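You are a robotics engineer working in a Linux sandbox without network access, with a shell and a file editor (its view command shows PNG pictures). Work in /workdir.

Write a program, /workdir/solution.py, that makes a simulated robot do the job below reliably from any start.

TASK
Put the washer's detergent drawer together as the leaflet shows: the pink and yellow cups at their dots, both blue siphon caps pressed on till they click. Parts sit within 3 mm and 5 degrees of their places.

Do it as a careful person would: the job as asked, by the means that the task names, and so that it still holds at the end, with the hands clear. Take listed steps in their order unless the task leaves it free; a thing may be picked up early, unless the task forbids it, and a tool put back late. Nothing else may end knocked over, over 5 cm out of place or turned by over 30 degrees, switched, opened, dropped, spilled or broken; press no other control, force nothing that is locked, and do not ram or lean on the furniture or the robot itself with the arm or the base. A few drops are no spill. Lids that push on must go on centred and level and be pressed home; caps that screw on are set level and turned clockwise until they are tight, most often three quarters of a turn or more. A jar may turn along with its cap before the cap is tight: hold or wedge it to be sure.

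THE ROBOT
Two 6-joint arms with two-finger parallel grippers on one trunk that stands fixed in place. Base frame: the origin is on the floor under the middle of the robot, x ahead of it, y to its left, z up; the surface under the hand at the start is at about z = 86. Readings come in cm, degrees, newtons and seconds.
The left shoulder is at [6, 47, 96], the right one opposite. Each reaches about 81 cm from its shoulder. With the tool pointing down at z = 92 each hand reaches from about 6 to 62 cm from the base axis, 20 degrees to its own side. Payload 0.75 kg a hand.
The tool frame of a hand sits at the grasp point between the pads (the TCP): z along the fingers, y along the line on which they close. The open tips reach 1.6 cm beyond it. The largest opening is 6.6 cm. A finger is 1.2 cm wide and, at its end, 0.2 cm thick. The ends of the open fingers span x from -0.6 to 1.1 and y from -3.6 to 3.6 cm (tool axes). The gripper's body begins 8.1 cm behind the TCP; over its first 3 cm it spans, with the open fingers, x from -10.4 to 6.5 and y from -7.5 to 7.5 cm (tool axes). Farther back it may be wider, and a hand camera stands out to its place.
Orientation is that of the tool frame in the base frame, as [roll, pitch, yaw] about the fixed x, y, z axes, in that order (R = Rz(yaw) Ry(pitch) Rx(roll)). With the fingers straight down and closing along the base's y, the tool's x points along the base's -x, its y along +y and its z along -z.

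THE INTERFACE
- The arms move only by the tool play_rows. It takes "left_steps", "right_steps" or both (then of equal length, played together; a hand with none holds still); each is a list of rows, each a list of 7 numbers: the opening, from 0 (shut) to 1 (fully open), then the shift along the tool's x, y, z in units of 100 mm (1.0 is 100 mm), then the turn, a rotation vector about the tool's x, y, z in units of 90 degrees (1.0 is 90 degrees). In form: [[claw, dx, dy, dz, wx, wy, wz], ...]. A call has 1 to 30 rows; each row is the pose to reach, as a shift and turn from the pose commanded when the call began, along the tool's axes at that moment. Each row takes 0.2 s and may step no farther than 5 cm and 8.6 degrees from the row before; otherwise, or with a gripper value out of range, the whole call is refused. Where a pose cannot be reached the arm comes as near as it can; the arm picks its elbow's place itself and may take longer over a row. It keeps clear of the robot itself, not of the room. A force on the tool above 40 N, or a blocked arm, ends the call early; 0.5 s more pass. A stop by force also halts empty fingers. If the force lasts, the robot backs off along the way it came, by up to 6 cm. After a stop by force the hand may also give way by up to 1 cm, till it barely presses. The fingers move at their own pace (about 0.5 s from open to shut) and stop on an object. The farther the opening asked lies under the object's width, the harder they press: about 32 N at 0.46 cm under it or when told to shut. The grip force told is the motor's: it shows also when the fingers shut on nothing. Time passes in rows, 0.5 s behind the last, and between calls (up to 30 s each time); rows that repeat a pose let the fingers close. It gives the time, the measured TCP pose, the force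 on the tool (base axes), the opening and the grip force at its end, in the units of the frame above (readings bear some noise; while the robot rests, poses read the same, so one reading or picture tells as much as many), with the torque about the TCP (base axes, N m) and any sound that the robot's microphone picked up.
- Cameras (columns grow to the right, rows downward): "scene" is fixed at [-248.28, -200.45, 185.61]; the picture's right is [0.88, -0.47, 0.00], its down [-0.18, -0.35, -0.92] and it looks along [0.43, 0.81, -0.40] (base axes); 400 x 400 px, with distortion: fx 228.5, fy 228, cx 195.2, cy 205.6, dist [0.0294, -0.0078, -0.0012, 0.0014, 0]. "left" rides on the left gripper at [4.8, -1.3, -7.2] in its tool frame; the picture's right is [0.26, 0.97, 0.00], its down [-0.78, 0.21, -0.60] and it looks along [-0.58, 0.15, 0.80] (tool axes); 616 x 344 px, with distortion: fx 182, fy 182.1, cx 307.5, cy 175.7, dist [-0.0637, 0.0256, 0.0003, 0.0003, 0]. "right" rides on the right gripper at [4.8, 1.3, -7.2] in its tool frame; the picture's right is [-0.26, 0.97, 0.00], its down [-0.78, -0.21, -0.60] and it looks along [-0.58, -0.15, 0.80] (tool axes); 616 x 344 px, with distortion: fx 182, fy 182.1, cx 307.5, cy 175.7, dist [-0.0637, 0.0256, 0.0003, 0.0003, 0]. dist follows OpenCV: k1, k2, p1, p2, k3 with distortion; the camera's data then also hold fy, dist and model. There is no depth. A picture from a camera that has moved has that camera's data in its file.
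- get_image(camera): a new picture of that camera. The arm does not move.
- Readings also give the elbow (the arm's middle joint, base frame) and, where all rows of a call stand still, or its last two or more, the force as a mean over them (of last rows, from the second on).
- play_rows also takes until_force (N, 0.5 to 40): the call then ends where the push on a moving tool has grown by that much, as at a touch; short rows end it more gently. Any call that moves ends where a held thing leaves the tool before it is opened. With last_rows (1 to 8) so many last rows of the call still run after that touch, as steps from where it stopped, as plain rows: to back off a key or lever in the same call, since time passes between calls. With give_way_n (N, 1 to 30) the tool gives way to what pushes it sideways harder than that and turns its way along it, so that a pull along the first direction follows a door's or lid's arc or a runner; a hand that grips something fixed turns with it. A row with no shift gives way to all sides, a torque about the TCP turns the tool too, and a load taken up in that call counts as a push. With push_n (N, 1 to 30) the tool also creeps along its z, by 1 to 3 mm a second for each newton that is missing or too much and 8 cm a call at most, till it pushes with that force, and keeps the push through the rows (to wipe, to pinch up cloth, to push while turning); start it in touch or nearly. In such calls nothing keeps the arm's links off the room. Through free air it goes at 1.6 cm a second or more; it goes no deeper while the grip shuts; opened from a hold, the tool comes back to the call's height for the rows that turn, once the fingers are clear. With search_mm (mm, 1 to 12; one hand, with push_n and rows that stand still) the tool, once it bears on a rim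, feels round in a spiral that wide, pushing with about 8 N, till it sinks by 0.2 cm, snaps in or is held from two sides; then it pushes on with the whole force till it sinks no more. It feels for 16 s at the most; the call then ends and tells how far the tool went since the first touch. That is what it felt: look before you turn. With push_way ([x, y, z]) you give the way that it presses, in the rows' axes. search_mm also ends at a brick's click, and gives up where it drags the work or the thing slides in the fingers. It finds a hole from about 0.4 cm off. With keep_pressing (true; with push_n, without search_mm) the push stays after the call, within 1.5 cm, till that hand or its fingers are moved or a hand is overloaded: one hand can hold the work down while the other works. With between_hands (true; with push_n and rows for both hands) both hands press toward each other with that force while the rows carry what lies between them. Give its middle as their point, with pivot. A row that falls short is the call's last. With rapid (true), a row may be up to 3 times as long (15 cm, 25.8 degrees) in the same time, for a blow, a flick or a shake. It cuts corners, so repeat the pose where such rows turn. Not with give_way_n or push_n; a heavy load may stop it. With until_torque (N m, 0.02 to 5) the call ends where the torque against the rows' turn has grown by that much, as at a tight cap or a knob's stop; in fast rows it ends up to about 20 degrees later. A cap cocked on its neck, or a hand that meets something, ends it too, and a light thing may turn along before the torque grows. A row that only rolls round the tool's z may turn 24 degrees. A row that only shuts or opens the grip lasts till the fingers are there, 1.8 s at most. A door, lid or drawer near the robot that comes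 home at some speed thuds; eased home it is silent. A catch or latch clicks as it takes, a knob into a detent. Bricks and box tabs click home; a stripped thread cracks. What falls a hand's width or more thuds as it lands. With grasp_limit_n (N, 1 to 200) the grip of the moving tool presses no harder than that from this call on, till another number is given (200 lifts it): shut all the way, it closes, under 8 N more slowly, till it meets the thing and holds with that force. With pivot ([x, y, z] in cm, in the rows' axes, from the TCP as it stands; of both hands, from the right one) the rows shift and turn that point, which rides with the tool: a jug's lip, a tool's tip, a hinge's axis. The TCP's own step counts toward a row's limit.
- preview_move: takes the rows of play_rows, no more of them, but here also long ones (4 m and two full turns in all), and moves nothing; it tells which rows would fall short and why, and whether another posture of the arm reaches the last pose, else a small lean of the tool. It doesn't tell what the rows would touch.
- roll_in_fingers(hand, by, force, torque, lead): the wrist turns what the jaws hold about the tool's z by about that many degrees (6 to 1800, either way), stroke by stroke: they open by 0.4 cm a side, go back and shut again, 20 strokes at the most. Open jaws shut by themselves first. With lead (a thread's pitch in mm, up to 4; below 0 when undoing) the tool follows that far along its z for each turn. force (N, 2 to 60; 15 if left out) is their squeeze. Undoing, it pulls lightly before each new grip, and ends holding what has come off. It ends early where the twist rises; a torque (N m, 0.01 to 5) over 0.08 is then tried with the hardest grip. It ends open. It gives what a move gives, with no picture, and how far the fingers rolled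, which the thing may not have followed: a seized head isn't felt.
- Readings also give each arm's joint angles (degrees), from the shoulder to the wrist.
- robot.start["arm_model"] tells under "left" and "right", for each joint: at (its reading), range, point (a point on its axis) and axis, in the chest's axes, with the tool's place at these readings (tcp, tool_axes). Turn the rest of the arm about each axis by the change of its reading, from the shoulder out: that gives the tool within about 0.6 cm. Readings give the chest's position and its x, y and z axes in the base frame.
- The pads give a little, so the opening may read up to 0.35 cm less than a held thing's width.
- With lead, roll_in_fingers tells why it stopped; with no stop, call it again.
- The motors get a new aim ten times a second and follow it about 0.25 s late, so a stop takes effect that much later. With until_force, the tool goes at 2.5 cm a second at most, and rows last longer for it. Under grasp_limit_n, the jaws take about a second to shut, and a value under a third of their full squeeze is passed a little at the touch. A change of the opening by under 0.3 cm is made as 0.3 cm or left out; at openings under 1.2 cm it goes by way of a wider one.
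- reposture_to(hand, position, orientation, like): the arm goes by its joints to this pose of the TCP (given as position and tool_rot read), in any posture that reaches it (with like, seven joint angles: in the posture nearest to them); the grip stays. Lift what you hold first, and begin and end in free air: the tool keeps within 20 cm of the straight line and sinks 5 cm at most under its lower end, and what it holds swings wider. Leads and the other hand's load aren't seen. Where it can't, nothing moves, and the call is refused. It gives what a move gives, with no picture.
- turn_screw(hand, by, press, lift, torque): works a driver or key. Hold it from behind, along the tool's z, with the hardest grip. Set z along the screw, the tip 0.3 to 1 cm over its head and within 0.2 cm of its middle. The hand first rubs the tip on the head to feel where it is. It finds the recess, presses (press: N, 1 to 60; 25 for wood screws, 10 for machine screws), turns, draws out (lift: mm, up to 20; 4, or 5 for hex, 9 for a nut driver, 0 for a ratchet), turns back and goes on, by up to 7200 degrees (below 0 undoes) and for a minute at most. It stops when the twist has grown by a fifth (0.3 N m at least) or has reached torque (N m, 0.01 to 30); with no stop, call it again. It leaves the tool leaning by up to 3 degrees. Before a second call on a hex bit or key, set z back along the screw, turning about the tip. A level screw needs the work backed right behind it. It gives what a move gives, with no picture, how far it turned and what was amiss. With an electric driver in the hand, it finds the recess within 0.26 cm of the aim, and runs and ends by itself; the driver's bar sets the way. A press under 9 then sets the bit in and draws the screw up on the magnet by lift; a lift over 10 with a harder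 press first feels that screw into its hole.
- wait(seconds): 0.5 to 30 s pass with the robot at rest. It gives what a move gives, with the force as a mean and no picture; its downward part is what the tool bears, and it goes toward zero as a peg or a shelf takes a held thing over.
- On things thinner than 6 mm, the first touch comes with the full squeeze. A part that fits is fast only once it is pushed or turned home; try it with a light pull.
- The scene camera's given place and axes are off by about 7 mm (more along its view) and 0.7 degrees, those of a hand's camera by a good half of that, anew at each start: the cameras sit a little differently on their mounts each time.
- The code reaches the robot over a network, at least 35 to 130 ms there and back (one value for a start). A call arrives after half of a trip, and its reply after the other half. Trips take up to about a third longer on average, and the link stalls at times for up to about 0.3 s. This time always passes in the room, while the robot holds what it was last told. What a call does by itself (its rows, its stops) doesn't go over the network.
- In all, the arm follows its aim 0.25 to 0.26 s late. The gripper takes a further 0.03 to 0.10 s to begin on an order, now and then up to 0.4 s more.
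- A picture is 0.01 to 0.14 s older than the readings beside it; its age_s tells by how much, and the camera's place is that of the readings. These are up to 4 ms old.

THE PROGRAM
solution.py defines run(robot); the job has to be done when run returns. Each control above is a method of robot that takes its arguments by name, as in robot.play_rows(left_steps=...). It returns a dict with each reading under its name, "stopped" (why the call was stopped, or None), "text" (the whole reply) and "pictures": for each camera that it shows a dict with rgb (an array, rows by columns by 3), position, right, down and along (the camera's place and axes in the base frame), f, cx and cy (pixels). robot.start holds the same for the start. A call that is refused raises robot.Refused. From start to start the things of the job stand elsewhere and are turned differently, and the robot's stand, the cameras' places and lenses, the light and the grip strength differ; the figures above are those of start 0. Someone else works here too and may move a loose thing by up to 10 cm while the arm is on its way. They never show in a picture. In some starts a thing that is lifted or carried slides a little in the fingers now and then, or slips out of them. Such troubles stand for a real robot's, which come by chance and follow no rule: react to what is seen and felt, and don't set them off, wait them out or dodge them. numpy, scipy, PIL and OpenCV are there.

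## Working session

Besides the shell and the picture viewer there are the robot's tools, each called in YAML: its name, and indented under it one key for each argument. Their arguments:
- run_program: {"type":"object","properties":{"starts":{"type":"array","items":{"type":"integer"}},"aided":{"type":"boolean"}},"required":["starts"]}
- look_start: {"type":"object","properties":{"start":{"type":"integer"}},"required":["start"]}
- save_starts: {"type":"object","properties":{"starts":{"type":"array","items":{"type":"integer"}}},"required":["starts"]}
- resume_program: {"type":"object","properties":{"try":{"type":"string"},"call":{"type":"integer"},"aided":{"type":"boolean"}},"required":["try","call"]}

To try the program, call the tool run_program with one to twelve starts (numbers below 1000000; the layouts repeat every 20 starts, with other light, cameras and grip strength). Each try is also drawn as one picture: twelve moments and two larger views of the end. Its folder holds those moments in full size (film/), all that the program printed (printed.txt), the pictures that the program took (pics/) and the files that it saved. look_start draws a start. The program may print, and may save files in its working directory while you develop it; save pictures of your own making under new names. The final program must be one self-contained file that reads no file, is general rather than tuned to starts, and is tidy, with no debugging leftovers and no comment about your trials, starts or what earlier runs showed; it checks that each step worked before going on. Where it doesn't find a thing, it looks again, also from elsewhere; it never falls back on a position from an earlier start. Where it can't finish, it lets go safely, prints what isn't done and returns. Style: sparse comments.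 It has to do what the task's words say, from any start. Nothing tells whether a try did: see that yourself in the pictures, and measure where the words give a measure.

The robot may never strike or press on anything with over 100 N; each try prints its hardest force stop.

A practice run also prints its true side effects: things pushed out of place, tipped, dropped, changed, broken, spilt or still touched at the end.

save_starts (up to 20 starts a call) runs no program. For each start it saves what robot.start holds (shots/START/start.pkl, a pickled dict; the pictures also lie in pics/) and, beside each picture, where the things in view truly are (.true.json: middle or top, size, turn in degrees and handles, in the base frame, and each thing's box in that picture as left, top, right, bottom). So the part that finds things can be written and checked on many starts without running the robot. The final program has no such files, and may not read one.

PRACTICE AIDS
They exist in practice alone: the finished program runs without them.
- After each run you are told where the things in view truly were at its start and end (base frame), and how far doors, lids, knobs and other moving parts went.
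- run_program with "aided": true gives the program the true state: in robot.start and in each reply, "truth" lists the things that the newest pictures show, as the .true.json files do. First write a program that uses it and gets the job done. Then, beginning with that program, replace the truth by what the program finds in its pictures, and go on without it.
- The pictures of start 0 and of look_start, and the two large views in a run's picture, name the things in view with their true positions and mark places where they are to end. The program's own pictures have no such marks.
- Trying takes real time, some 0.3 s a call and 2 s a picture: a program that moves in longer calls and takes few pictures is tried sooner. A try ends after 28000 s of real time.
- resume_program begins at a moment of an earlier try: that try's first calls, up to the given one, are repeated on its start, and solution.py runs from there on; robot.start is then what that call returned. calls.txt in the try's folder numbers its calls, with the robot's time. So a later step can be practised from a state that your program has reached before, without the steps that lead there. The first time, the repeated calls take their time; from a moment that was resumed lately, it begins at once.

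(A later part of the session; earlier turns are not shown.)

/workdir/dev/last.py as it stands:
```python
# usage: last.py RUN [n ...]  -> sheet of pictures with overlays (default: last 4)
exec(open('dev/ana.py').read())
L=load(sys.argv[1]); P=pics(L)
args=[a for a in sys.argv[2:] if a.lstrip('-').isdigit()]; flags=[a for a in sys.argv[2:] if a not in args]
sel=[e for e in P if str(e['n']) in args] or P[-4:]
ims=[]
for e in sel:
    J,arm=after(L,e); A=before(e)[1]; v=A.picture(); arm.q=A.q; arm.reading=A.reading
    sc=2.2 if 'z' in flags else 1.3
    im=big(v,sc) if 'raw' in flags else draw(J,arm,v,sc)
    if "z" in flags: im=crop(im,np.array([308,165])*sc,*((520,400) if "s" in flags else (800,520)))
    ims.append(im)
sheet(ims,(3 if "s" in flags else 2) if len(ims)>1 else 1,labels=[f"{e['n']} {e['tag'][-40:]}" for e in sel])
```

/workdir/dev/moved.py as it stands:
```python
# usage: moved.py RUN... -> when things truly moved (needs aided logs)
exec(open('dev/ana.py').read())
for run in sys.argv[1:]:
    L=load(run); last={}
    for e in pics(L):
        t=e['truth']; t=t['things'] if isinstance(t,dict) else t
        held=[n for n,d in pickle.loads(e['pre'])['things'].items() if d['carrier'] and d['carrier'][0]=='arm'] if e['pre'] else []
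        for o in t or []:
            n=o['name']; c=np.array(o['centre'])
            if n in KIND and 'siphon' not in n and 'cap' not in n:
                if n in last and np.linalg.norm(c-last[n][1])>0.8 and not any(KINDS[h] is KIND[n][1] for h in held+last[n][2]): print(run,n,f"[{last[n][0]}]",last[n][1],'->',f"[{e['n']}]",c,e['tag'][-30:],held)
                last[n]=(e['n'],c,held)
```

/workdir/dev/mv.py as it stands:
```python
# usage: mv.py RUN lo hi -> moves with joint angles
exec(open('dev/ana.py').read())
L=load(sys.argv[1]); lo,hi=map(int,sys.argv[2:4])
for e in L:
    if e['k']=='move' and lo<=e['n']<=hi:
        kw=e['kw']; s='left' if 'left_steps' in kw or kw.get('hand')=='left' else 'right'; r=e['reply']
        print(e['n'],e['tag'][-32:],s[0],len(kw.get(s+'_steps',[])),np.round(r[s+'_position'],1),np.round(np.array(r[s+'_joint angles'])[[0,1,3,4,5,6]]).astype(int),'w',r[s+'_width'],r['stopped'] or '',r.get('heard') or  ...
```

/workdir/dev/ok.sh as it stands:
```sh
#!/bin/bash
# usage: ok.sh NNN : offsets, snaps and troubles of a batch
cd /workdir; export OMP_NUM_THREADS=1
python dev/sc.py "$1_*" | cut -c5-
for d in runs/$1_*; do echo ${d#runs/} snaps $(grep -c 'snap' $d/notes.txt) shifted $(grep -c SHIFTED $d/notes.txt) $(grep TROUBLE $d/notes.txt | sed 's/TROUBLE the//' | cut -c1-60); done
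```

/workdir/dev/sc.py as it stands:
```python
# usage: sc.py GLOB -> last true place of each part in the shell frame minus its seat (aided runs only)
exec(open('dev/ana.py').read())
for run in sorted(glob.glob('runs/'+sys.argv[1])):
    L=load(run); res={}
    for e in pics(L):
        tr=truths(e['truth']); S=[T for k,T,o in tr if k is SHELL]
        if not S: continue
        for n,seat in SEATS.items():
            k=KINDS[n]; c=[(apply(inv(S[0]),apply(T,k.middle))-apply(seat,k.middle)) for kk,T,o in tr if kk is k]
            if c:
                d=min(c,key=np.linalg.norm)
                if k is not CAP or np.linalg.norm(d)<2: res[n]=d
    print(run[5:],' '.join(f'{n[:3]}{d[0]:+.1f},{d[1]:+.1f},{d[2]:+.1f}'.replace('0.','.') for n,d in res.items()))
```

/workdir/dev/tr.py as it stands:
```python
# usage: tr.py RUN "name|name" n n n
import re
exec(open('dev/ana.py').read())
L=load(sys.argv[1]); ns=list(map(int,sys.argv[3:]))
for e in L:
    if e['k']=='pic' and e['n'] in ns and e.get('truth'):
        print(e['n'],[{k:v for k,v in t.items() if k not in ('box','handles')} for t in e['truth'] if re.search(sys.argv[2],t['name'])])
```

run_program:
  starts: [97,98,99,100,101,102,103,104,105,106,107,108]
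  aided: true

```text
start 97: the program ran to its end; ended at 589 s after 336 calls; force stops 0; side effects: none; picture: runs/034_start97/film.png
truly, at the start (base frame, cm): detergent drawer shell middle [44.8, 10.9, 88.6], turned -92.0 degrees; softener cup middle [37.8, 29.6, 87.7], turned 121.0 degrees; bleach cup middle [31.7, 14.1, 87.7], turned -71.0 degrees; liquid gate middle [29.9, -12.9, 89.4], turned -88.0 degrees; strainer plate middle [30.1, -17.5, 89.4], turned -88.0 degrees; cup cover middle [45.7, -12.5, 87.2], turned -90.0 degrees; front panel middle [38.5, -13.2, 89.5], turned 0.0 degrees; siphon cap middle [25.7, 5.1, 86.9], turned -179.0 degrees; siphon cap middle [31.1, -3.8, 86.9], turned 127.0 degrees; drying block middle [30.0, -15.2, 86.8], turned -88.0 degrees; battery tester middle [57.0, -1.0, 87.9], turned -90.0 degrees; bath thermometer middle [55.0, 30.6, 86.8], turned -90.0 degrees; brush head middle [68.8, 20.0, 107.5], turned to -0.0 degrees (shut 0.0, open 360.0); denture middle [58.8, 12.2, 86.7], turned -75.0 degrees; detergent drawer leaflet middle [37.9, -43.4, 99.3], turned -86.0 degrees; dosing cup middle [64.0, -18.0, 88.0], turned -90.0 degrees
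truly, at the end (base frame, cm): detergent drawer shell middle [34.7, 8.2, 88.6], turned 24.0 degrees; softener cup middle [27.9, 8.3, 88.1], turned -156.0 degrees; bleach cup middle [34.4, 11.2, 88.1], turned 24.0 degrees; liquid gate middle [34.6, 4.8, 89.4], turned 24.0 degrees; strainer plate middle [42.0, 14.6, 89.3], turned 24.0 degrees; cup cover middle [31.1, 9.7, 91.7], turned -156.0 degrees; front panel middle [23.9, 3.4, 89.5], turned 24.0 degrees; siphon cap middle [34.4, 11.2, 89.0], turned 36.0 degrees; siphon cap middle [27.9, 8.3, 89.0], turned 173.0 degrees; detergent drawer leaflet middle [37.9, -43.4, 99.3], turned -86.0 degrees; drying block middle [30.0, -15.5, 86.8], turned -88.0 degrees; water jug middle [58.6, 45.2, 94.0], turned -150.0 degrees; thermometer button middle [55.0, 26.2, 87.9], slid to -0.0 (shut 0.0, open 0.4); bath thermometer middle [55.0, 30.6, 86.8], turned -90.0 degrees
truly, parts that move: brush head turns from 0 (shut) to 360 (open) degrees: -0 at the start, -0 to -0 on the way, -0 at the end; thermometer button slides from 0 (shut) to 4 (open) mm: -0 at the start, -0 to -0 on the way, -0 at the end; top middle right bench drawer slides from 0 (shut) to 368 (open) mm: 0 at the start, 0 to 0 on the way, 0 at the end; toothbrush button slides from 0 (shut) to 4 (open) mm: -0 at the start, -0 to -0 on the way, -0 at the end; top right bench drawer slides from 0 (shut) to 368 (open) mm: 0 at the start, 0 to 0 on the way, 0 at the end
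All parts are fitted.

start 98: the program ran to its end; ended at 695 s after 373 calls; force stops 0; side effects: none; picture: runs/034_start98/film.png
truly, at the start (base frame, cm): detergent drawer shell middle [48.8, 16.1, 88.6], turned -83.0 degrees; softener cup middle [37.7, 35.8, 87.7], turned -16.0 degrees; bleach cup middle [36.2, 19.6, 87.7], turned 89.0 degrees; liquid gate middle [35.4, -2.4, 89.4], turned -79.0 degrees; strainer plate middle [36.3, -6.9, 89.4], turned -79.0 degrees; cup cover middle [50.7, -7.5, 87.2], turned -90.0 degrees; front panel middle [43.4, -6.9, 89.5], turned -7.0 degrees; siphon cap middle [37.4, 9.6, 87.8], turned -73.0 degrees; siphon cap middle [34.4, 5.6, 86.9], turned 173.0 degrees; drying block middle [35.9, -4.7, 86.8], turned -79.0 degrees; detergent drawer leaflet middle [40.3, -38.6, 99.3], turned -92.0 degrees; battery tester middle [62.0, 4.0, 87.9], turned -90.0 degrees; bath thermometer middle [60.0, 35.6, 86.8], turned -90.0 degrees; denture middle [63.8, 17.2, 86.7], turned -75.0 degrees; brush head middle [73.8, 25.0, 107.5], turned to -0.0 degrees (shut 0.0, open 360.0); top middle right bench drawer middle [49.0, 13.4, 71.1], slid to 0.0 (shut 0.0, open 36.8)
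truly, at the end (base frame, cm): detergent drawer shell middle [48.4, 16.0, 88.6], turned -84.0 degrees; softener cup middle [50.6, 22.4, 88.1], turned 96.0 degrees; bleach cup middle [51.3, 15.4, 88.1], turned 96.0 degrees; liquid gate middle [45.3, 17.3, 89.4], turned -84.0 degrees; strainer plate middle [52.1, 7.1, 89.3], turned -84.0 degrees; cup cover middle [51.0, 18.9, 91.7], turned -84.0 degrees; front panel middle [47.2, 27.7, 89.5], turned -84.0 degrees; siphon cap middle [50.6, 22.4, 89.0], turned -3.0 degrees; siphon cap middle [51.3, 15.4, 89.0], turned -92.0 degrees; detergent drawer leaflet middle [40.3, -38.6, 99.3], turned -92.0 degrees
truly, parts that move: brush head turns from 0 (shut) to 360 (open) degrees: -0 at the start, -0 to -0 on the way, -0 at the end; top middle right bench drawer slides from 0 (shut) to 368 (open) mm: 0 at the start, 0 to 0 on the way, 0 at the end; top middle left bench drawer slides from 0 (shut) to 368 (open) mm: 0 at the start, 0 to 0 on the way, 0 at the end; thermometer button slides from 0 (shut) to 4 (open) mm: -0 at the start, -0 to -0 on the way, -0 at the end; toothbrush button slides from 0 (shut) to 4 (open) mm: -0 at the start, -0 to -0 on the way, -0 at the end; top right bench drawer slides from 0 (shut) to 368 (open) mm: 0 at the start, 0 to 0 on the way, 0 at the end
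All parts are fitted.

start 99: the program ran to its end; ended at 919 s after 472 calls; force stops 0; side effects: none; picture: runs/034_start99/film.png
truly, at the start (base frame, cm): detergent drawer shell middle [54.0, 16.7, 88.6], turned -83.0 degrees; softener cup middle [41.3, 30.2, 87.7], turned -102.0 degrees; bleach cup middle [38.7, 20.8, 87.7], turned -73.0 degrees; liquid gate middle [38.5, -5.1, 89.4], turned -88.0 degrees; strainer plate middle [38.6, -9.7, 89.4], turned -88.0 degrees; front panel middle [47.1, -4.1, 89.5], turned -2.0 degrees; siphon cap middle [38.0, 6.4, 86.9], turned 131.0 degrees; siphon cap middle [37.8, 12.0, 86.9], turned -125.0 degrees; detergent drawer leaflet middle [47.2, -37.1, 99.3], turned -90.0 degrees; drying block middle [38.5, -7.4, 86.8], turned -88.0 degrees; bath thermometer middle [65.0, 35.6, 86.8], turned -90.0 degrees; denture middle [68.8, 17.2, 86.7], turned -75.0 degrees; top middle right bench drawer middle [54.0, 13.4, 71.1], slid to 0.0 (shut 0.0, open 36.8); battery tester middle [67.0, 4.0, 87.9], turned -90.0 degrees
truly, at the end (base frame, cm): detergent drawer shell middle [47.3, 16.9, 88.6], turned -40.0 degrees; softener cup middle [44.5, 23.0, 88.1], turned -40.0 degrees; bleach cup middle [49.9, 18.5, 88.1], turned -40.0 degrees; liquid gate middle [44.2, 15.6, 89.3], turned -40.0 degrees; strainer plate middle [56.3, 13.1, 89.3], turned -41.0 degrees; cup cover middle [47.2, 20.7, 91.7], turned -41.0 degrees; front panel middle [38.3, 24.4, 89.5], turned -40.0 degrees; siphon cap middle [44.5, 23.0, 89.0], turned -79.0 degrees; siphon cap middle [49.9, 18.5, 89.0], turned -82.0 degrees; detergent drawer leaflet middle [47.2, -37.1, 99.3], turned -90.0 degrees
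truly, parts that move: top middle right bench drawer slides from 0 (shut) to 368 (open) mm: 0 at the start, 0 to 0 on the way, 0 at the end; thermometer button slides from 0 (shut) to 4 (open) mm: -0 at the start, -0 to -0 on the way, -0 at the end; toothbrush button slides from 0 (shut) to 4 (open) mm: -0 at the start, -0 to -0 on the way, -0 at the end; brush head turns from 0 (shut) to 360 (open) degrees: -0 at the start, -0 to -0 on the way, -0 at the end; top middle left bench drawer slides from 0 (shut) to 368 (open) mm: 0 at the start, 0 to 0 on the way, 0 at the end; top right bench drawer slides from 0 (shut) to 368 (open) mm: 0 at the start, 0 to 0 on the way, 0 at the end
All parts are fitted.

start 100: the program ran to its end; ended at 607 s after 343 calls; force stops 0; side effects: none; picture: runs/034_start100/film.png
truly, at the start (base frame, cm): detergent drawer shell middle [48.5, 22.6, 88.6], turned 88.0 degrees; softener cup middle [34.9, 24.5, 87.7], turned 176.0 degrees; bleach cup middle [33.2, 16.6, 87.7], turned -88.0 degrees; liquid gate middle [36.2, -11.6, 89.4], turned -114.0 degrees; strainer plate middle [34.4, -15.8, 89.4], turned -114.0 degrees; cup cover middle [52.3, -8.6, 87.2], turned -95.0 degrees; front panel middle [44.2, -10.3, 89.5], turned 2.0 degrees; siphon cap middle [32.1, 9.7, 86.9], turned -28.0 degrees; siphon cap middle [36.7, -0.5, 86.9], turned -27.0 degrees; drying block middle [35.3, -13.7, 86.8], turned -114.0 degrees; detergent drawer leaflet middle [43.4, -43.7, 99.3], turned -90.0 degrees; bath thermometer middle [60.0, 30.6, 86.8], turned -90.0 degrees; battery tester middle [62.0, -1.0, 87.9], turned -90.0 degrees; denture middle [63.8, 12.2, 86.7], turned -75.0 degrees
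truly, at the end (base frame, cm): detergent drawer shell middle [32.9, 5.7, 88.6], turned 86.0 degrees; softener cup middle [29.7, -0.2, 88.1], turned -94.0 degrees; bleach cup middle [30.1, 6.7, 88.1], turned -94.0 degrees; liquid gate middle [35.8, 3.9, 89.4], turned -94.0 degrees; strainer plate middle [30.6, 15.1, 89.3], turned -94.0 degrees; cup cover middle [29.8, 3.2, 91.7], turned -94.0 degrees; front panel middle [32.1, -6.1, 89.5], turned 86.0 degrees; siphon cap middle [29.7, -0.2, 89.0], turned 66.0 degrees; siphon cap middle [30.1, 6.7, 89.0], turned 151.0 degrees; detergent drawer leaflet middle [43.4, -43.7, 99.3], turned -90.0 degrees; drying block middle [35.1, -14.1, 86.8], turned -114.0 degrees
truly, parts that move: top middle right bench drawer slides from 0 (shut) to 368 (open) mm: 0 at the start, 0 to 0 on the way, 0 at the end; thermometer button slides from 0 (shut) to 4 (open) mm: -0 at the start, -0 to -0 on the way, -0 at the end; top middle left bench drawer slides from 0 (shut) to 368 (open) mm: 0 at the start, 0 to 0 on the way, 0 at the end; toothbrush button slides from 0 (shut) to 4 (open) mm: -0 at the start, -0 to -0 on the way, -0 at the end; top right bench drawer slides from 0 (shut) to 368 (open) mm: 0 at the start, 0 to 0 on the way, 0 at the end
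All parts are fitted.

start 101: the program ran to its end; ended at 655 s after 355 calls; force stops 0; side effects: none; picture: runs/034_start101/film.png
truly, at the start (base frame, cm): detergent drawer shell middle [42.5, 22.5, 88.6], turned -95.0 degrees; softener cup middle [40.3, 40.2, 87.7], turned -72.0 degrees; bleach cup middle [28.8, 28.1, 87.7], turned -85.0 degrees; liquid gate middle [32.0, 2.3, 89.4], turned -91.0 degrees; strainer plate middle [31.9, -2.3, 89.4], turned -91.0 degrees; cup cover middle [45.2, 0.8, 87.2], turned -95.0 degrees; front panel middle [38.3, -3.4, 89.5], turned 0.0 degrees; siphon cap middle [26.4, 14.9, 86.9], turned -122.0 degrees; siphon cap middle [24.1, 7.1, 86.9], turned -16.0 degrees; drying block middle [32.0, 0.0, 86.8], turned -91.0 degrees; detergent drawer leaflet middle [39.1, -34.0, 99.3], turned -91.0 degrees; battery tester middle [57.0, 9.0, 87.9], turned -90.0 degrees; wet hairbrush middle [56.0, -20.1, 87.6], turned -84.0 degrees; dosing cup middle [64.0, -8.0, 88.0], turned -90.0 degrees; bath thermometer middle [55.0, 40.6, 86.8], turned -90.0 degrees; denture middle [58.8, 22.2, 86.7], turned -75.0 degrees
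truly, at the end (base frame, cm): detergent drawer shell middle [41.9, 22.6, 88.6], turned -96.0 degrees; softener cup middle [45.3, 28.4, 88.1], turned -96.0 degrees; bleach cup middle [44.6, 21.5, 88.1], turned -96.0 degrees; liquid gate middle [39.0, 24.4, 89.4], turned -96.0 degrees; strainer plate middle [43.7, 13.1, 89.3], turned -96.0 degrees; cup cover middle [45.0, 24.9, 91.7], turned 84.0 degrees; front panel middle [43.1, 34.3, 89.5], turned -96.0 degrees; siphon cap middle [44.6, 21.5, 89.0], turned -22.0 degrees; siphon cap middle [45.3, 28.4, 89.0], turned -28.0 degrees; detergent drawer leaflet middle [39.1, -34.0, 99.3], turned -91.0 degrees; thermometer button middle [55.0, 36.2, 87.9], slid to -0.0 (shut 0.0, open 0.4); bath thermometer middle [55.0, 40.6, 86.8], turned -90.0 degrees; water jug middle [58.6, 55.2, 94.0], turned -150.0 degrees
truly, parts that move: thermometer button slides from 0 (shut) to 4 (open) mm: -0 at the start, -0 to -0 on the way, -0 at the end; top middle right bench drawer slides from 0 (shut) to 368 (open) mm: 0 at the start, 0 to 0 on the way, 0 at the end; toothbrush button slides from 0 (shut) to 4 (open) mm: -0 at the start, -0 to -0 on the way, -0 at the end; top middle left bench drawer slides from 0 (shut) to 368 (open) mm: 0 at the start, 0 to 0 on the way, 0 at the end; brush head turns from 0 (shut) to 360 (open) degrees: -0 at the start, -0 to -0 on the way, -0 at the end; top right bench drawer slides from 0 (shut) to 368 (open) mm: 0 at the start, 0 to 0 on the way, 0 at the end
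All parts are fitted.

start 102: the program ran to its end; ended at 695 s after 366 calls; force stops 0; side effects: none; picture: runs/034_start102/film.png
truly, at the start (base frame, cm): detergent drawer shell middle [52.3, 13.3, 88.6], turned -91.0 degrees; softener cup middle [39.0, 27.0, 87.7], turned 128.0 degrees; bleach cup middle [39.0, 10.5, 87.7], turned -90.0 degrees; liquid gate middle [39.2, -9.7, 89.4], turned -85.0 degrees; strainer plate middle [39.6, -14.2, 89.4], turned -85.0 degrees; cup cover middle [56.6, -8.8, 87.2], turned -89.0 degrees; front panel middle [48.4, -11.1, 89.5], turned -8.0 degrees; siphon cap middle [35.5, 1.9, 86.9], turned -120.0 degrees; siphon cap middle [40.7, 1.0, 86.9], turned -128.0 degrees; drying block middle [39.4, -12.0, 86.8], turned -85.0 degrees; detergent drawer leaflet middle [48.4, -43.7, 99.3], turned -90.0 degrees; bath thermometer middle [65.0, 30.6, 86.8], turned -90.0 degrees
truly, at the end (base frame, cm): detergent drawer shell middle [43.9, 9.3, 88.6], turned 9.0 degrees; softener cup middle [37.3, 11.2, 88.1], turned -172.0 degrees; bleach cup middle [44.2, 12.2, 88.1], turned 8.0 degrees; liquid gate middle [42.7, 6.1, 89.4], turned 9.0 degrees; strainer plate middle [52.6, 13.4, 89.3], turned 8.0 degrees; cup cover middle [40.9, 11.8, 91.7], turned 9.0 degrees; front panel middle [32.2, 7.6, 89.5], turned 9.0 degrees; siphon cap middle [44.2, 12.2, 89.0], turned -50.0 degrees; siphon cap middle [37.3, 11.2, 89.0], turned -14.0 degrees; detergent drawer leaflet middle [48.4, -43.7, 99.3], turned -90.0 degrees; drying block middle [39.4, -11.9, 86.8], turned -85.0 degrees
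truly, parts that move: top middle right bench drawer slides from 0 (shut) to 368 (open) mm: 0 at the start, 0 to 0 on the way, 0 at the end; thermometer button slides from 0 (shut) to 4 (open) mm: -0 at the start, -0 to -0 on the way, -0 at the end; top middle left bench drawer slides from 0 (shut) to 368 (open) mm: 0 at the start, 0 to 0 on the way, 0 at the end; toothbrush button slides from 0 (shut) to 4 (open) mm: -0 at the start, -0 to -0 on the way, -0 at the end; brush head turns from 0 (shut) to 360 (open) degrees: -0 at the start, -0 to -0 on the way, -0 at the end; top right bench drawer slides from 0 (shut) to 368 (open) mm: 0 at the start, 0 to 0 on the way, 0 at the end
All parts are fitted.

start 103: the program ran to its end; ended at 791 s after 424 calls; force stops 0; side effects: none; picture: runs/034_start103/film.png
truly, at the start (base frame, cm): detergent drawer shell middle [43.2, 16.2, 88.6], turned -101.0 degrees; softener cup middle [27.5, 30.0, 87.7], turned 29.0 degrees; bleach cup middle [28.9, 19.0, 87.7], turned 61.0 degrees; liquid gate middle [31.5, -12.1, 89.4], turned -104.0 degrees; strainer plate middle [30.4, -16.6, 89.4], turned -104.0 degrees; cup cover middle [44.4, -12.0, 87.2], turned -91.0 degrees; front panel middle [37.9, -5.1, 89.5], turned 1.0 degrees; siphon cap middle [27.3, 4.0, 86.9], turned -110.0 degrees; siphon cap middle [28.7, -4.8, 86.9], turned 147.0 degrees; drying block middle [30.9, -14.4, 86.8], turned -104.0 degrees; bath thermometer middle [55.0, 30.6, 86.8], turned -90.0 degrees; denture middle [58.8, 12.2, 86.7], turned -75.0 degrees; brush head middle [68.8, 20.0, 107.5], turned to -0.0 degrees (shut 0.0, open 360.0); battery tester middle [57.0, -1.0, 87.9], turned -90.0 degrees; detergent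 drawer leaflet middle [39.4, -43.3, 99.3], turned -91.0 degrees; top middle right bench drawer middle [44.0, 8.4, 71.1], slid to 0.0 (shut 0.0, open 36.8)
truly, at the end (base frame, cm): detergent drawer shell middle [28.5, 14.2, 88.6], turned -83.0 degrees; softener cup middle [30.5, 20.7, 88.1], turned 97.0 degrees; bleach cup middle [31.4, 13.7, 88.1], turned 97.0 degrees; liquid gate middle [25.3, 15.3, 89.4], turned -83.0 degrees; strainer plate middle [32.5, 5.4, 89.4], turned -83.0 degrees; cup cover middle [31.0, 17.1, 91.7], turned -83.0 degrees; front panel middle [27.0, 25.8, 89.5], turned -83.0 degrees; siphon cap middle [30.5, 20.7, 89.0], turned 133.0 degrees; siphon cap middle [31.4, 13.7, 89.0], turned -174.0 degrees; detergent drawer leaflet middle [40.7, -43.1, 99.3], turned -94.0 degrees; drying block middle [30.9, -14.2, 86.8], turned -104.0 degrees; water jug middle [58.6, 45.2, 94.0], turned -150.0 degrees; bath thermometer middle [55.0, 30.6, 86.8], turned -90.0 degrees
truly, parts that move: brush head turns from 0 (shut) to 360 (open) degrees: -0 at the start, -0 to -0 on the way, -0 at the end; top middle right bench drawer slides from 0 (shut) to 368 (open) mm: 0 at the start, 0 to 0 on the way, 0 at the end; thermometer button slides from 0 (shut) to 4 (open) mm: -0 at the start, -0 to -0 on the way, -0 at the end; toothbrush button slides from 0 (shut) to 4 (open) mm: -0 at the start, -0 to -0 on the way, -0 at the end; top right bench drawer slides from 0 (shut) to 368 (open) mm: 0 at the start, 0 to 0 on the way, 0 at the end; next dose button slides from 0 (shut) to 4 (open) mm: -0 at the start, -0 to -0 on the way, -0 at the end
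All parts are fitted.

start 104: the program ran to its end; ended at 768 s after 428 calls; force stops 0; side effects: none; picture: runs/034_start104/film.png
truly, at the start (base frame, cm): detergent drawer shell middle [53.8, 10.1, 88.6], turned -97.0 degrees; softener cup middle [38.2, 27.3, 87.7], turned -115.0 degrees; bleach cup middle [40.6, 15.7, 87.7], turned -108.0 degrees; liquid gate middle [45.0, -10.2, 89.4], turned -94.0 degrees; strainer plate middle [44.7, -14.8, 89.4], turned -94.0 degrees; front panel middle [43.7, -4.9, 89.5], turned -88.0 degrees; siphon cap middle [40.0, 8.6, 86.9], turned -72.0 degrees; detergent drawer leaflet middle [48.9, -41.7, 99.3], turned -91.0 degrees; drying block middle [44.9, -12.5, 86.8], turned -94.0 degrees
truly, at the end (base frame, cm): detergent drawer shell middle [44.7, 8.0, 88.6], turned -167.0 degrees; softener cup middle [51.4, 6.6, 88.1], turned -167.0 degrees; bleach cup middle [44.6, 5.0, 88.1], turned 13.0 degrees; liquid gate middle [45.6, 11.3, 89.4], turned -167.0 degrees; strainer plate middle [36.3, 3.2, 89.4], turned 12.0 degrees; cup cover middle [47.9, 5.7, 91.7], turned 13.0 degrees; front panel middle [56.2, 10.5, 89.5], turned -167.0 degrees; siphon cap middle [51.4, 6.6, 89.0], turned 166.0 degrees; siphon cap middle [44.6, 5.0, 89.0], turned 150.0 degrees; detergent drawer leaflet middle [48.9, -41.7, 99.3], turned -91.0 degrees; drying block middle [44.9, -12.5, 86.8], turned -93.0 degrees
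truly, parts that move: top middle right bench drawer slides from 0 (shut) to 368 (open) mm: 0 at the start, 0 to 0 on the way, 0 at the end; thermometer button slides from 0 (shut) to 4 (open) mm: -0 at the start, -0 to -0 on the way, -0 at the end; top middle left bench drawer slides from 0 (shut) to 368 (open) mm: 0 at the start, 0 to 0 on the way, 0 at the end; brush head turns from 0 (shut) to 360 (open) degrees: -0 at the start, -0 to -0 on the way, -0 at the end; toothbrush button slides from 0 (shut) to 4 (open) mm: -0 at the start, -0 to -0 on the way, -0 at the end; next dose button slides from 0 (shut) to 4 (open) mm: -0 at the start, -0 to -0 on the way, -0 at the end; top right bench drawer slides from 0 (shut) to 368 (open) mm: 0 at the start, 0 to 0 on the way, 0 at the end
All parts are fitted.

start 105: the program ran to its end; ended at 790 s after 444 calls; force stops 0; side effects: none; picture: runs/034_start105/film.png
truly, at the start (base frame, cm): detergent drawer shell middle [41.0, 13.0, 88.6], turned -89.0 degrees; softener cup middle [28.9, 24.1, 87.7], turned -95.0 degrees; bleach cup middle [29.4, 14.1, 87.7], turned -88.0 degrees; liquid gate middle [31.1, -6.0, 89.4], turned -110.0 degrees; strainer plate middle [29.5, -10.4, 89.4], turned -110.0 degrees; cup cover middle [51.0, -12.5, 87.2], turned 0.0 degrees; front panel middle [39.7, -12.0, 89.5], turned 4.0 degrees; siphon cap middle [31.5, 8.3, 87.8], turned -75.0 degrees; siphon cap middle [25.1, 6.4, 86.9], turned -106.0 degrees; drying block middle [30.3, -8.2, 86.8], turned -110.0 degrees; bath thermometer middle [55.0, 30.6, 86.8], turned -90.0 degrees; brush head middle [68.8, 20.0, 107.5], turned to -0.0 degrees (shut 0.0, open 360.0); denture middle [58.8, 12.2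, 86.7], turned -75.0 degrees; water jug middle [58.6, 45.2, 94.0], turned -150.0 degrees; electric toothbrush middle [70.0, 20.0, 97.2], turned -90.0 degrees; battery tester middle [57.0, -1.0, 87.9], turned -90.0 degrees
truly, at the end (base frame, cm): detergent drawer shell middle [41.2, 11.4, 88.6], turned -87.0 degrees; softener cup middle [43.7, 17.7, 88.1], turned -87.0 degrees; bleach cup middle [44.0, 10.7, 88.1], turned -87.0 degrees; liquid gate middle [38.2, 12.8, 89.4], turned -87.0 degrees; strainer plate middle [44.5, 2.3, 89.3], turned -87.0 degrees; cup cover middle [44.0, 14.1, 91.7], turned 93.0 degrees; front panel middle [40.6, 23.2, 89.5], turned -88.0 degrees; siphon cap middle [43.7, 17.7, 89.0], turned 136.0 degrees; siphon cap middle [44.0, 10.7, 89.0], turned 43.0 degrees; detergent drawer leaflet middle [38.4, -43.7, 99.3], turned -90.0 degrees; water jug middle [58.6, 45.2, 94.0], turned -150.0 degrees; thermometer button middle [55.0, 26.2, 87.9], slid to -0.0 (shut 0.0, open 0.4); bath thermometer middle [55.0, 30.6, 86.8], turned -90.0 degrees; drying block middle [30.3, -7.9, 86.8], turned -111.0 degrees; wet hairbrush middle [56.0, -30.1, 87.6], turned -84.0 degrees
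truly, parts that move: brush head turns from 0 (shut) to 360 (open) degrees: -0 at the start, -0 to -0 on the way, -0 at the end; thermometer button slides from 0 (shut) to 4 (open) mm: -0 at the start, -0 to -0 on the way, -0 at the end; top middle right bench drawer slides from 0 (shut) to 368 (open) mm: 0 at the start, 0 to 0 on the way, 0 at the end; toothbrush button slides from 0 (shut) to 4 (open) mm: -0 at the start, -0 to -0 on the way, -0 at the end; top right bench drawer slides from 0 (shut) to 368 (open) mm: 0 at the start, 0 to 0 on the way, 0 at the end
All parts are fitted.

start 106: the program ran to its end; ended at 776 s after 407 calls; force stops 0; side effects: none; picture: runs/034_start106/film.png
truly, at the start (base frame, cm): detergent drawer shell middle [47.1, 7.8, 88.6], turned -86.0 degrees; softener cup middle [45.7, 24.7, 87.7], turned -101.0 degrees; bleach cup middle [35.8, 6.5, 87.7], turned 9.0 degrees; liquid gate middle [34.0, -18.1, 89.4], turned -79.0 degrees; strainer plate middle [34.9, -22.6, 89.4], turned -79.0 degrees; cup cover middle [51.0, -14.7, 87.2], turned -89.0 degrees; front panel middle [42.9, -15.9, 89.5], turned -11.0 degrees; siphon cap middle [37.6, -6.6, 86.9], turned 92.0 degrees; siphon cap middle [31.9, -3.9, 86.9], turned 62.0 degrees; drying block middle [34.5, -20.3, 86.8], turned -79.0 degrees; detergent drawer leaflet middle [42.7, -49.0, 99.3], turned -90.0 degrees; battery tester middle [62.0, -6.0, 87.9], turned -90.0 degrees; denture middle [63.8, 7.2, 86.7], turned -75.0 degrees; bath thermometer middle [60.0, 25.6, 86.8], turned -90.0 degrees; wet hairbrush middle [61.0, -35.1, 87.6], turned -84.0 degrees; top middle right bench drawer middle [49.0, 3.4, 71.1], slid to 0.0 (shut 0.0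, open 36.8)
truly, at the end (base frame, cm): detergent drawer shell middle [39.7, 8.1, 88.6], turned 134.0 degrees; softener cup middle [41.9, 1.6, 88.1], turned 134.0 degrees; bleach cup middle [37.0, 6.6, 88.1], turned -46.0 degrees; liquid gate middle [42.9, 9.1, 89.4], turned 134.0 degrees; strainer plate middle [31.2, 12.8, 89.4], turned 134.0 degrees; cup cover middle [39.5, 4.1, 91.7], turned 134.0 degrees; front panel middle [47.9, -0.4, 89.5], turned 134.0 degrees; siphon cap middle [41.9, 1.6, 89.0], turned 92.0 degrees; siphon cap middle [37.0, 6.6, 89.0], turned 52.0 degrees; detergent drawer leaflet middle [42.7, -49.0, 99.3], turned -90.0 degrees; drying block middle [34.4, -20.5, 86.8], turned -79.0 degrees
truly, parts that move: top middle right bench drawer slides from 0 (shut) to 368 (open) mm: 0 at the start, 0 to 0 on the way, 0 at the end; thermometer button slides from 0 (shut) to 4 (open) mm: -0 at the start, -0 to -0 on the way, -0 at the end; toothbrush button slides from 0 (shut) to 4 (open) mm: -0 at the start, -0 to -0 on the way, -0 at the end; brush head turns from 0 (shut) to 360 (open) degrees: -0 at the start, -0 to -0 on the way, -0 at the end; top right bench drawer slides from 0 (shut) to 368 (open) mm: 0 at the start, 0 to 0 on the way, 0 at the end
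All parts are fitted.

start 107: the program ran to its end; ended at 620 s after 370 calls; force stops 0; side effects: none; picture: runs/034_start107/film.png
truly, at the start (base frame, cm): detergent drawer shell middle [44.0, 8.2, 88.6], turned 90.0 degrees; softener cup middle [43.3, 24.1, 87.7], turned -81.0 degrees; bleach cup middle [30.9, 8.8, 87.7], turned -106.0 degrees; liquid gate middle [29.0, -9.9, 89.4], turned -91.0 degrees; strainer plate middle [28.9, -14.5, 89.4], turned -91.0 degrees; cup cover middle [45.7, -17.5, 87.2], turned -90.0 degrees; front panel middle [38.5, -13.8, 89.5], turned 9.0 degrees; siphon cap middle [33.3, -1.6, 86.9], turned -61.0 degrees; siphon cap middle [27.2, -1.4, 86.9], turned 44.0 degrees; drying block middle [28.9, -12.2, 86.8], turned -91.0 degrees; battery tester middle [57.0, -6.0, 87.9], turned -90.0 degrees; bath thermometer middle [55.0, 25.6, 86.8], turned -90.0 degrees; denture middle [58.8, 7.2, 86.7], turned -75.0 degrees; top middle right bench drawer middle [44.0, 3.4, 71.1], slid to 0.0 (shut 0.0, open 36.8); detergent drawer leaflet middle [37.9, -48.3, 99.3], turned -89.0 degrees; dosing cup middle [64.0, -23.0, 88.0], turned -90.0 degrees
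truly, at the end (base frame, cm): detergent drawer shell middle [44.8, 7.9, 88.6], turned 90.0 degrees; softener cup middle [41.9, 1.8, 88.1], turned 90.0 degrees; bleach cup middle [41.9, 8.8, 88.1], turned -90.0 degrees; liquid gate middle [47.8, 6.4, 89.4], turned -90.0 degrees; strainer plate middle [41.9, 17.1, 89.3], turned -90.0 degrees; cup cover middle [41.9, 5.3, 91.7], turned 90.0 degrees; front panel middle [44.8, -3.9, 89.5], turned 89.0 degrees; siphon cap middle [41.9, 1.8, 89.0], turned 120.0 degrees; siphon cap middle [41.9, 8.8, 89.0], turned -149.0 degrees; detergent drawer leaflet middle [37.9, -48.3, 99.3], turned -89.0 degrees; drying block middle [28.9, -12.1, 86.8], turned -91.0 degrees; water jug middle [58.6, 40.2, 94.0], turned -150.0 degrees; bath thermometer middle [55.0, 25.6, 86.8], turned -90.0 degrees
truly, parts that move: top middle right bench drawer slides from 0 (shut) to 368 (open) mm: 0 at the start, 0 to 0 on the way, 0 at the end; brush head turns from 0 (shut) to 360 (open) degrees: -0 at the start, -0 to -0 on the way, -0 at the end; toothbrush button slides from 0 (shut) to 4 (open) mm: -0 at the start, -0 to -0 on the way, -0 at the end; thermometer button slides from 0 (shut) to 4 (open) mm: -0 at the start, -0 to -0 on the way, -0 at the end; top right bench drawer slides from 0 (shut) to 368 (open) mm: 0 at the start, 0 to 0 on the way, 0 at the end
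All parts are fitted.

start 108: the program ran to its end; ended at 665 s after 358 calls; force stops 0; side effects: none; picture: runs/034_start108/film.png
truly, at the start (base frame, cm): detergent drawer shell middle [43.2, 8.5, 88.6], turned -98.0 degrees; softener cup middle [30.6, 21.7, 87.7], turned -113.0 degrees; bleach cup middle [30.8, 11.1, 87.7], turned -93.0 degrees; liquid gate middle [30.1, -16.3, 89.4], turned -82.0 degrees; strainer plate middle [30.7, -20.8, 89.4], turned -82.0 degrees; cup cover middle [46.3, -15.5, 87.2], turned -91.0 degrees; front panel middle [39.1, -13.5, 89.5], turned 1.0 degrees; siphon cap middle [27.5, -3.8, 86.9], turned -17.0 degrees; siphon cap middle [27.4, 1.3, 86.9], turned 79.0 degrees; drying block middle [30.4, -18.5, 86.8], turned -82.0 degrees; battery tester middle [57.0, -6.0, 87.9], turned -90.0 degrees; bath thermometer middle [55.0, 25.6, 86.8], turned -90.0 degrees; denture middle [58.8, 7.2, 86.7], turned -75.0 degrees; detergent drawer leaflet middle [38.9, -48.6, 99.3], turned -93.0 degrees; top middle right bench drawer middle [44.0, 3.4, 71.1], slid to 0.0 (shut 0.0, open 36.8); brush head middle [68.8, 15.0, 107.5], turned to -0.0 degrees (shut 0.0, open 360.0)
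truly, at the end (base frame, cm): detergent drawer shell middle [35.0, 5.3, 88.6], turned -7.0 degrees; softener cup middle [29.2, 8.9, 88.1], turned -7.0 degrees; bleach cup middle [36.2, 8.0, 88.1], turned 172.0 degrees; liquid gate middle [33.1, 2.5, 89.4], turned -7.0 degrees; strainer plate middle [44.5, 7.0, 89.3], turned -7.0 degrees; cup cover middle [32.7, 8.5, 91.7], turned -7.0 degrees; front panel middle [23.3, 6.8, 89.5], turned -7.0 degrees; siphon cap middle [36.2, 8.0, 89.0], turned -73.0 degrees; siphon cap middle [29.2, 8.9, 89.0], turned -53.0 degrees; detergent drawer leaflet middle [38.9, -48.6, 99.3], turned -93.0 degrees; drying block middle [30.4, -18.6, 86.8], turned -83.0 degrees; water jug middle [58.6, 40.2, 94.0], turned -150.0 degrees; bath thermometer middle [55.0, 25.6, 86.8], turned -90.0 degrees; thermometer button middle [55.0, 21.2, 87.9], slid to -0.0 (shut 0.0, open 0.4)
truly, parts that move: top middle right bench drawer slides from 0 (shut) to 368 (open) mm: 0 at the start, 0 to 0 on the way, 0 at the end; brush head turns from 0 (shut) to 360 (open) degrees: -0 at the start, -0 to -0 on the way, -0 at the end; thermometer button slides from 0 (shut) to 4 (open) mm: -0 at the start, -0 to -0 on the way, -0 at the end; toothbrush button slides from 0 (shut) to 4 (open) mm: -0 at the start, -0 to -0 on the way, -0 at the end; top right bench drawer slides from 0 (shut) to 368 (open) mm: 0 at the start, 0 to 0 on the way, 0 at the end
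All parts are fitted.
```

```bash
cd /workdir && dev/ok.sh 034 2>&1 | cut -c1-260
```

```text
start100 pin+.0,-.1,+.1 yel-.0,+.0,+.1 cov-.1,+.1,+.0 gat-.1,-.0,+.1 str+.1,+.1,+.1 pan-.1,-.0,+.0 cap+.0,-.1,-.2 cap-.0,+.0,-.2
start101 pin+.0,-.1,+.1 yel-.0,-.0,+.1 cov+.0,-.0,+.0 gat+.0,-.1,+.1 str+.1,-.1,+.1 pan-.0,-.0,+.0 cap+.0,-.1,-.2 cap-.0,-.0,-.2
start102 pin-.1,+.1,+.1 yel-.1,-.0,+.1 cov+.1,+.1,+.0 gat-.2,+.0,+.1 str+.1,-.2,+.1 pan-.1,+.2,+.0 cap-.1,+.1,-.2 cap-.1,-.0,-.2
start103 pin-.1,-.1,+.1 yel-.0,-.0,+.1 cov+.1,-.0,+.0 gat+.0,-.0,+.1 str+.1,+.0,+.1 pan+.1,-.1,+.0 cap-.1,-.1,-.2 cap-.0,-.0,-.2
start104 pin-.1,+.0,+.1 yel-.1,+.1,+.1 cov+.0,+.1,+.0 gat-.1,-.0,+.1 str+.1,-.1,+.1 pan-.0,+.2,+.0 cap-.1,+.0,-.2 cap-.1,+.1,-.2
start105 pin-.0,-.0,+.1 yel-.0,-.1,+.1 cov+.1,+.1,+.0 gat-.1,+.1,+.1 str+.1,-.0,+.1 pan-.1,+.0,+.0 cap-.0,-.0,-.2 cap-.0,-.1,-.2
start106 pin-.1,+.1,+.1 yel-.1,+.1,+.1 cov-.1,+.1,+.0 gat-.0,+.0,+.1 str+.1,-.0,+.1 pan-.1,+.0,+.0 cap-.1,+.1,-.2 cap-.1,+.1,-.2
start107 pin+.0,+.0,+.1 yel+.0,+.0,+.1 cov+.0,+.0,+.0 gat+.0,+.0,+.1 str+.1,+.0,+.1 pan-.0,+.0,+.0 cap+.0,+.0,-.2 cap+.0,+.0,-.2
start108 pin-.0,+.0,+.1 yel+.0,-.0,+.1 cov-.0,+.0,+.0 gat-.0,-.0,+.1 str+.1,-.0,+.1 pan-.0,+.1,+.0 cap-.0,+.0,-.2 cap+.0,-.0,-.2
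start97 pin-.0,+.0,+.1 yel+.1,+.0,+.1 cov-.0,-.0,+.0 gat+.0,-.1,+.1 str+.1,+.0,+.1 pan-.1,+.0,+.0 cap-.0,+.0,-.2 cap+.1,+.0,-.2
start98 pin+.0,+.0,+.1 yel+.0,-.0,+.1 cov+.0,+.0,+.0 gat-.1,+.1,+.1 str+.1,-.1,+.1 pan-.0,+.0,+.0 cap+.0,+.0,-.2 cap+.0,-.0,-.2
start99 pin+.1,+.0,+.1 yel+.1,+.0,+.1 cov+.1,-.0,+.0 gat-.0,+.0,+.1 str+.2,+.0,+.1 pan+.0,-.0,+.0 cap+.1,+.0,-.2 cap+.1,+.0,-.2
034_start100 snaps 2 shifted 0
034_start101 snaps 2 shifted 0 [102] cap 1 is not where it was
034_start102 snaps 2 shifted 0 [103] cap 1 is not where it was
034_start103 snaps 2 shifted 0 [159] cap 2 is not where it was [218] cover is not where it was [270] gate is not where it was [279] gate is not where it was [288] TROUBLE a pose is out of reach [303] gate is not where it was [316] gate is not where it was
034_start104 snaps 2 shifted 0
034_start105 snaps 2 shifted 0 [87] cap 1 is not where it was [414] panel is not in its seat
034_start106 snaps 2 shifted 0 [259] cover is not where it was
034_start107 snaps 2 shifted 0
034_start108 snaps 2 shifted 0 [51] yellow is not where it was
034_start97 snaps 2 shifted 0
034_start98 snaps 2 shifted 0 [119] cap 2 is not where it was
034_start99 snaps 2 shifted 0 [31] pink slipped out [38] pink is not where it was
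```

```bash
cd /workdir && export OMP_NUM_THREADS=1 && python dev/moved.py 034_start103 2>&1 | grep -E "leaflet|block|gate" | head -20 | cut -c1-220; grep -v '] J ' runs/034_start103/notes.txt | awk -F'[][]' '$2>=262 && $2<=335' | cut -c1-130 | head -75
```

```text
034_start103 detergent drawer leaflet [203] [ 39.4 -43.3  99.3] -> [218] [ 40.4 -43.2  99.3] ce/place/move/take/expect/look []
[262] look ['passed', 'go'] shell 0.76 [ 0.07  0.3   0.05 -0.04 -0.18 -0.26] cover 0.60 [-0.02  0.01  0.01  0.11  0.11 -0.22]
[262] GO cover [0.  0.9 0. ] miss [-0.27 -0.13  0.27] [-0.12 -0.02  0.29] F 0.30
[264] look ['passed', 'go'] shell 0.75 [-0.06  0.17  0.01 -0.19  0.05 -0.03] cover 0.60 [-0.    0.    0.01  0.07 -0.04 -0.03]
[264] GO cover [0 0 0] miss [-0.08  0.04  0.26] [ 0.47 -0.22  0.27] F 1.00
[266] MARK next cover
[267] look ['sits', 'expect'] shell 0.72 [-0.18  0.11  0.05 -0.23  0.19 -0.21]
[267] ANCHOR 168.69 84.70 -6.80
[268] look ['advance', 'sits'] cover 0.63 [ 0.02  0.01  0.04  0.13 -1.02  0.64]
[268] SITS cover 0.63 [-0.   -0.03  0.11  0.05 -0.95  0.62] 0.61
[268] MARK next gate
[268] PLAN gate gate 2.52 left 30 2.80 None
[270] look ['take', 'expect'] gate 0.11 [-0.1  -0.2  -0.07  0.12  0.14  0.11]
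[270] TROUBLE the gate is not where it was
[270] MARK next gate
[272] LOCATE gate 0 0.00
[276] LOCATE gate 1 0.67
[276] PLAN gate gate 4.09 left 30 2.80 None
[279] look ['take', 'expect'] gate 0.12 [-0.1  -0.36  0.36 -0.71  0.17 -0.33]
[279] TROUBLE the gate is not where it was
[279] MARK next gate
[281] LOCATE gate 0 0.00
[285] LOCATE gate 1 0.64
[285] PLAN gate gate 3.93 left 30 1.40 None
[288] look ['take', 'expect'] gate 0.56 [-2.89  0.33  0.12 -0.29  0.15  0.08]
[288] TROUBLE a pose is out of reach
[288] MARK next gate
[288] PLAN gate shell 0.00 left 0 0.30 [27.55 13.06]
[290] look ['take', 'expect'] shell 0.60 [-0.06  0.27  0.35  0.23  0.1   0.04]
[290] ANCHOR 238.28 143.83 -1.20
[292] look ['take', 'expect'] shell 0.56 [-0.06  0.19 -0.02 -0.06  0.07  0.05]
[292] ANCHOR 213.01 131.05 -1.20
[294] look ['move', 'take'] shell 0.56 [-0.02  0.18 -0.02 -0.13 -0.03 -0.  ]
[294] grip miss [ 0.06 -0.06 -0.08 -0.24 -0.06 -0.14]
[295] width 0.27 0.30 21.30
[299] look ['slide', 'expect'] shell 0.60 [-0.02 -0.11 -0.02 -0.51  0.17 -0.26]
[299] ANCHOR 168.95 78.77 -1.20
[299] MARK next gate
[299] PLAN gate gate 4.58 right 30 2.80 None
[303] look ['take', 'expect'] gate 0.03 [ 0.19 -0.19  0.04 -0.24 -0.51 -0.39]
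[303] TROUBLE the gate is not where it was
[303] MARK next gate
[305] LOCATE gate 0 0.00
[307] LOCATE gate 1 0.00
[309] LOCATE gate 2 0.00
[312] LOCATE gate 3 0.58
[312] PLAN gate gate 6.11 right 30 2.80 None
[316] look ['take', 'expect'] gate 0.02 [ 0.03  0.12 -0.03  0.27 -0.13  0.1 ]
[316] TROUBLE the gate is not where it was
[316] MARK next gate
[318] LOCATE gate 0 0.00
[320] LOCATE gate 1 0.00
[322] LOCATE gate 2 0.00
[325] LOCATE gate 3 0.56
[325] PLAN gate gate 6.87 left 30 2.80 None
[327] look ['take', 'expect'] gate 0.69 [ 0.16  0.16 -0.16  0.32 -0.44 -0.23]
[329] look ['take', 'expect'] gate 0.62 [ 0.09 -0.14 -0.02  0.01 -0.2  -0.  ]
[331] look ['move', 'take'] gate 0.57 [ 0.03 -0.18  0.09  0.02  0.03  0.03]
[331] grip miss [-0.04 -0.1   0.08  0.06 -0.1   0.14]
[332] width 2.70 2.80 16.30
[334] look ['place', 'move'] gate 0.51 [-0.15 -0.01 -0.02 -0.06  1.67  0.19]
```

```bash
cd /workdir && export OMP_NUM_THREADS=1 && python dev/tr.py 034_start103 "gate|block|leaflet" 203 218 270 276 279 285 288 303 312 316 325 327| sed "s/'size': \[[^]]*\], //g; s/'foot_top_z': \[[^]]*\]//g; s/'name': //g; s/'centre': //g" | cut -c1-330; python dev/mv.py 034_start103 203 218 | cut -c1-150; python dev/last.py 034_start103 270 276 279 285 288 312
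```

```text
203 [{'liquid gate', [31.5, -12.1, 89.4], 'yaw': -104.0, 'tilt': 0, }, {'detergent drawer leaflet', [39.4, -43.3, 99.3], 'yaw': -91.0, 'tilt': 0, }]
218 [{'liquid gate', [31.5, -12.1, 89.4], 'yaw': -104.0, 'tilt': 0, }, {'drying block', [30.9, -14.4, 86.8], 'yaw': -104.0, 'tilt': 0, }, {'detergent drawer leaflet', [40.4, -43.2, 99.3], 'yaw': -93.0, 'tilt': 0, }]
270 [{'liquid gate', [31.5, -12.1, 89.4], 'yaw': -104.0, 'tilt': 0, }, {'drying block', [30.9, -14.4, 86.8], 'yaw': -104.0, 'tilt': 0, }, {'detergent drawer leaflet', [40.7, -43.1, 99.3], 'yaw': -94.0, 'tilt': 0, }]
276 [{'liquid gate', [31.5, -12.1, 89.4], 'yaw': -104.0, 'tilt': 0, }, {'drying block', [30.9, -14.4, 86.8], 'yaw': -104.0, 'tilt': 0, }, {'detergent drawer leaflet', [40.7, -43.1, 99.3], 'yaw': -94.0, 'tilt': 0, }]
279 [{'liquid gate', [31.5, -12.1, 89.4], 'yaw': -104.0, 'tilt': 0, }, {'drying block', [30.9, -14.4, 86.8], 'yaw': -104.0, 'tilt': 0, }, {'detergent drawer leaflet', [40.7, -43.1, 99.3], 'yaw': -94.0, 'tilt': 0, }]
285 [{'liquid gate', [31.5, -12.1, 89.4], 'yaw': -104.0, 'tilt': 0, }, {'drying block', [30.9, -14.4, 86.8], 'yaw': -104.0, 'tilt': 0, }, {'detergent drawer leaflet', [40.7, -43.1, 99.3], 'yaw': -94.0, 'tilt': 0, }]
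288 [{'liquid gate', [31.5, -12.1, 89.4], 'yaw': -104.0, 'tilt': 0, }, {'drying block', [30.9, -14.4, 86.8], 'yaw': -104.0, 'tilt': 0, }, {'detergent drawer leaflet', [40.7, -43.1, 99.3], 'yaw': -94.0, 'tilt': 0, }]
303 [{'liquid gate', [31.5, -12.1, 89.4], 'yaw': -104.0, 'tilt': 0, }, {'drying block', [30.9, -14.4, 86.8], 'yaw': -104.0, 'tilt': 0, }, {'detergent drawer leaflet', [40.7, -43.1, 99.3], 'yaw': -94.0, 'tilt': 0, }]
312 [{'liquid gate', [31.5, -12.1, 89.4], 'yaw': -104.0, 'tilt': 0, }, {'detergent drawer leaflet', [40.7, -43.1, 99.3], 'yaw': -94.0, 'tilt': 0, }, {'drying block', [30.9, -14.4, 86.8], 'yaw': -104.0, 'tilt': 0, }]
316 [{'liquid gate', [31.5, -12.1, 89.4], 'yaw': -104.0, 'tilt': 0, }, {'drying block', [30.9, -14.4, 86.8], 'yaw': -104.0, 'tilt': 0, }, {'detergent drawer leaflet', [40.7, -43.1, 99.3], 'yaw': -94.0, 'tilt': 0, }]
325 [{'liquid gate', [31.5, -12.1, 89.4], 'yaw': -104.0, 'tilt': 0, }, {'detergent drawer leaflet', [40.7, -43.1, 99.3], 'yaw': -94.0, 'tilt': 0, }, {'drying block', [30.9, -14.4, 86.8], 'yaw': -104.0, 'tilt': 0, }]
327 [{'liquid gate', [31.5, -12.1, 89.4], 'yaw': -104.0, 'tilt': 0, }, {'drying block', [30.9, -14.4, 86.8], 'yaw': -104.0, 'tilt': 0, }, {'detergent drawer leaflet', [40.7, -43.1, 99.3], 'yaw': -94.0, 'tilt': 0, }]
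204 dvance/press/hover/travel/follow l 13 [45.4 14.1 94.8] [40 31 66 -2 80  0] w 3.53  
207 nstall/advance/press/line/follow l 5 [45.5 14.  93.5] [40 32 68 -2 78  0] w 0.0  
208 nstall/advance/press/line/follow l 5 [45.4 14.  92.5] [40 32 69 -2 76  0] w 0.0  
209 /install/advance/press/bear_down l 9 [45.4 14.  92.3] [40 32 69 -2 76  0] w 0.0  snap
210 /install/advance/press/bear_down l 4 [45.4 14.  92.4] [40 32 69 -2 76  0] w 0.0  
211 l/advance/press/lift/line/follow l 5 [45.4 14.  95.2] [41 32 65 -2 81  0] w 0.0  
212 r>/install/advance/press/fingers l 2 [45.5 13.9 95.4] [41 32 64 -1 82  0] w 3.99  
216 /hover/travel/park/travel/follow l 15 [ 27.   38.2 117.7] [ 24 -22  89  -2 110   3] w 3.99  
217 ce/move/take/hover/travel/follow r 16 [ 43.4 -15.5  99.8] [42 24 69 -5 83 42] w 6.57  
```

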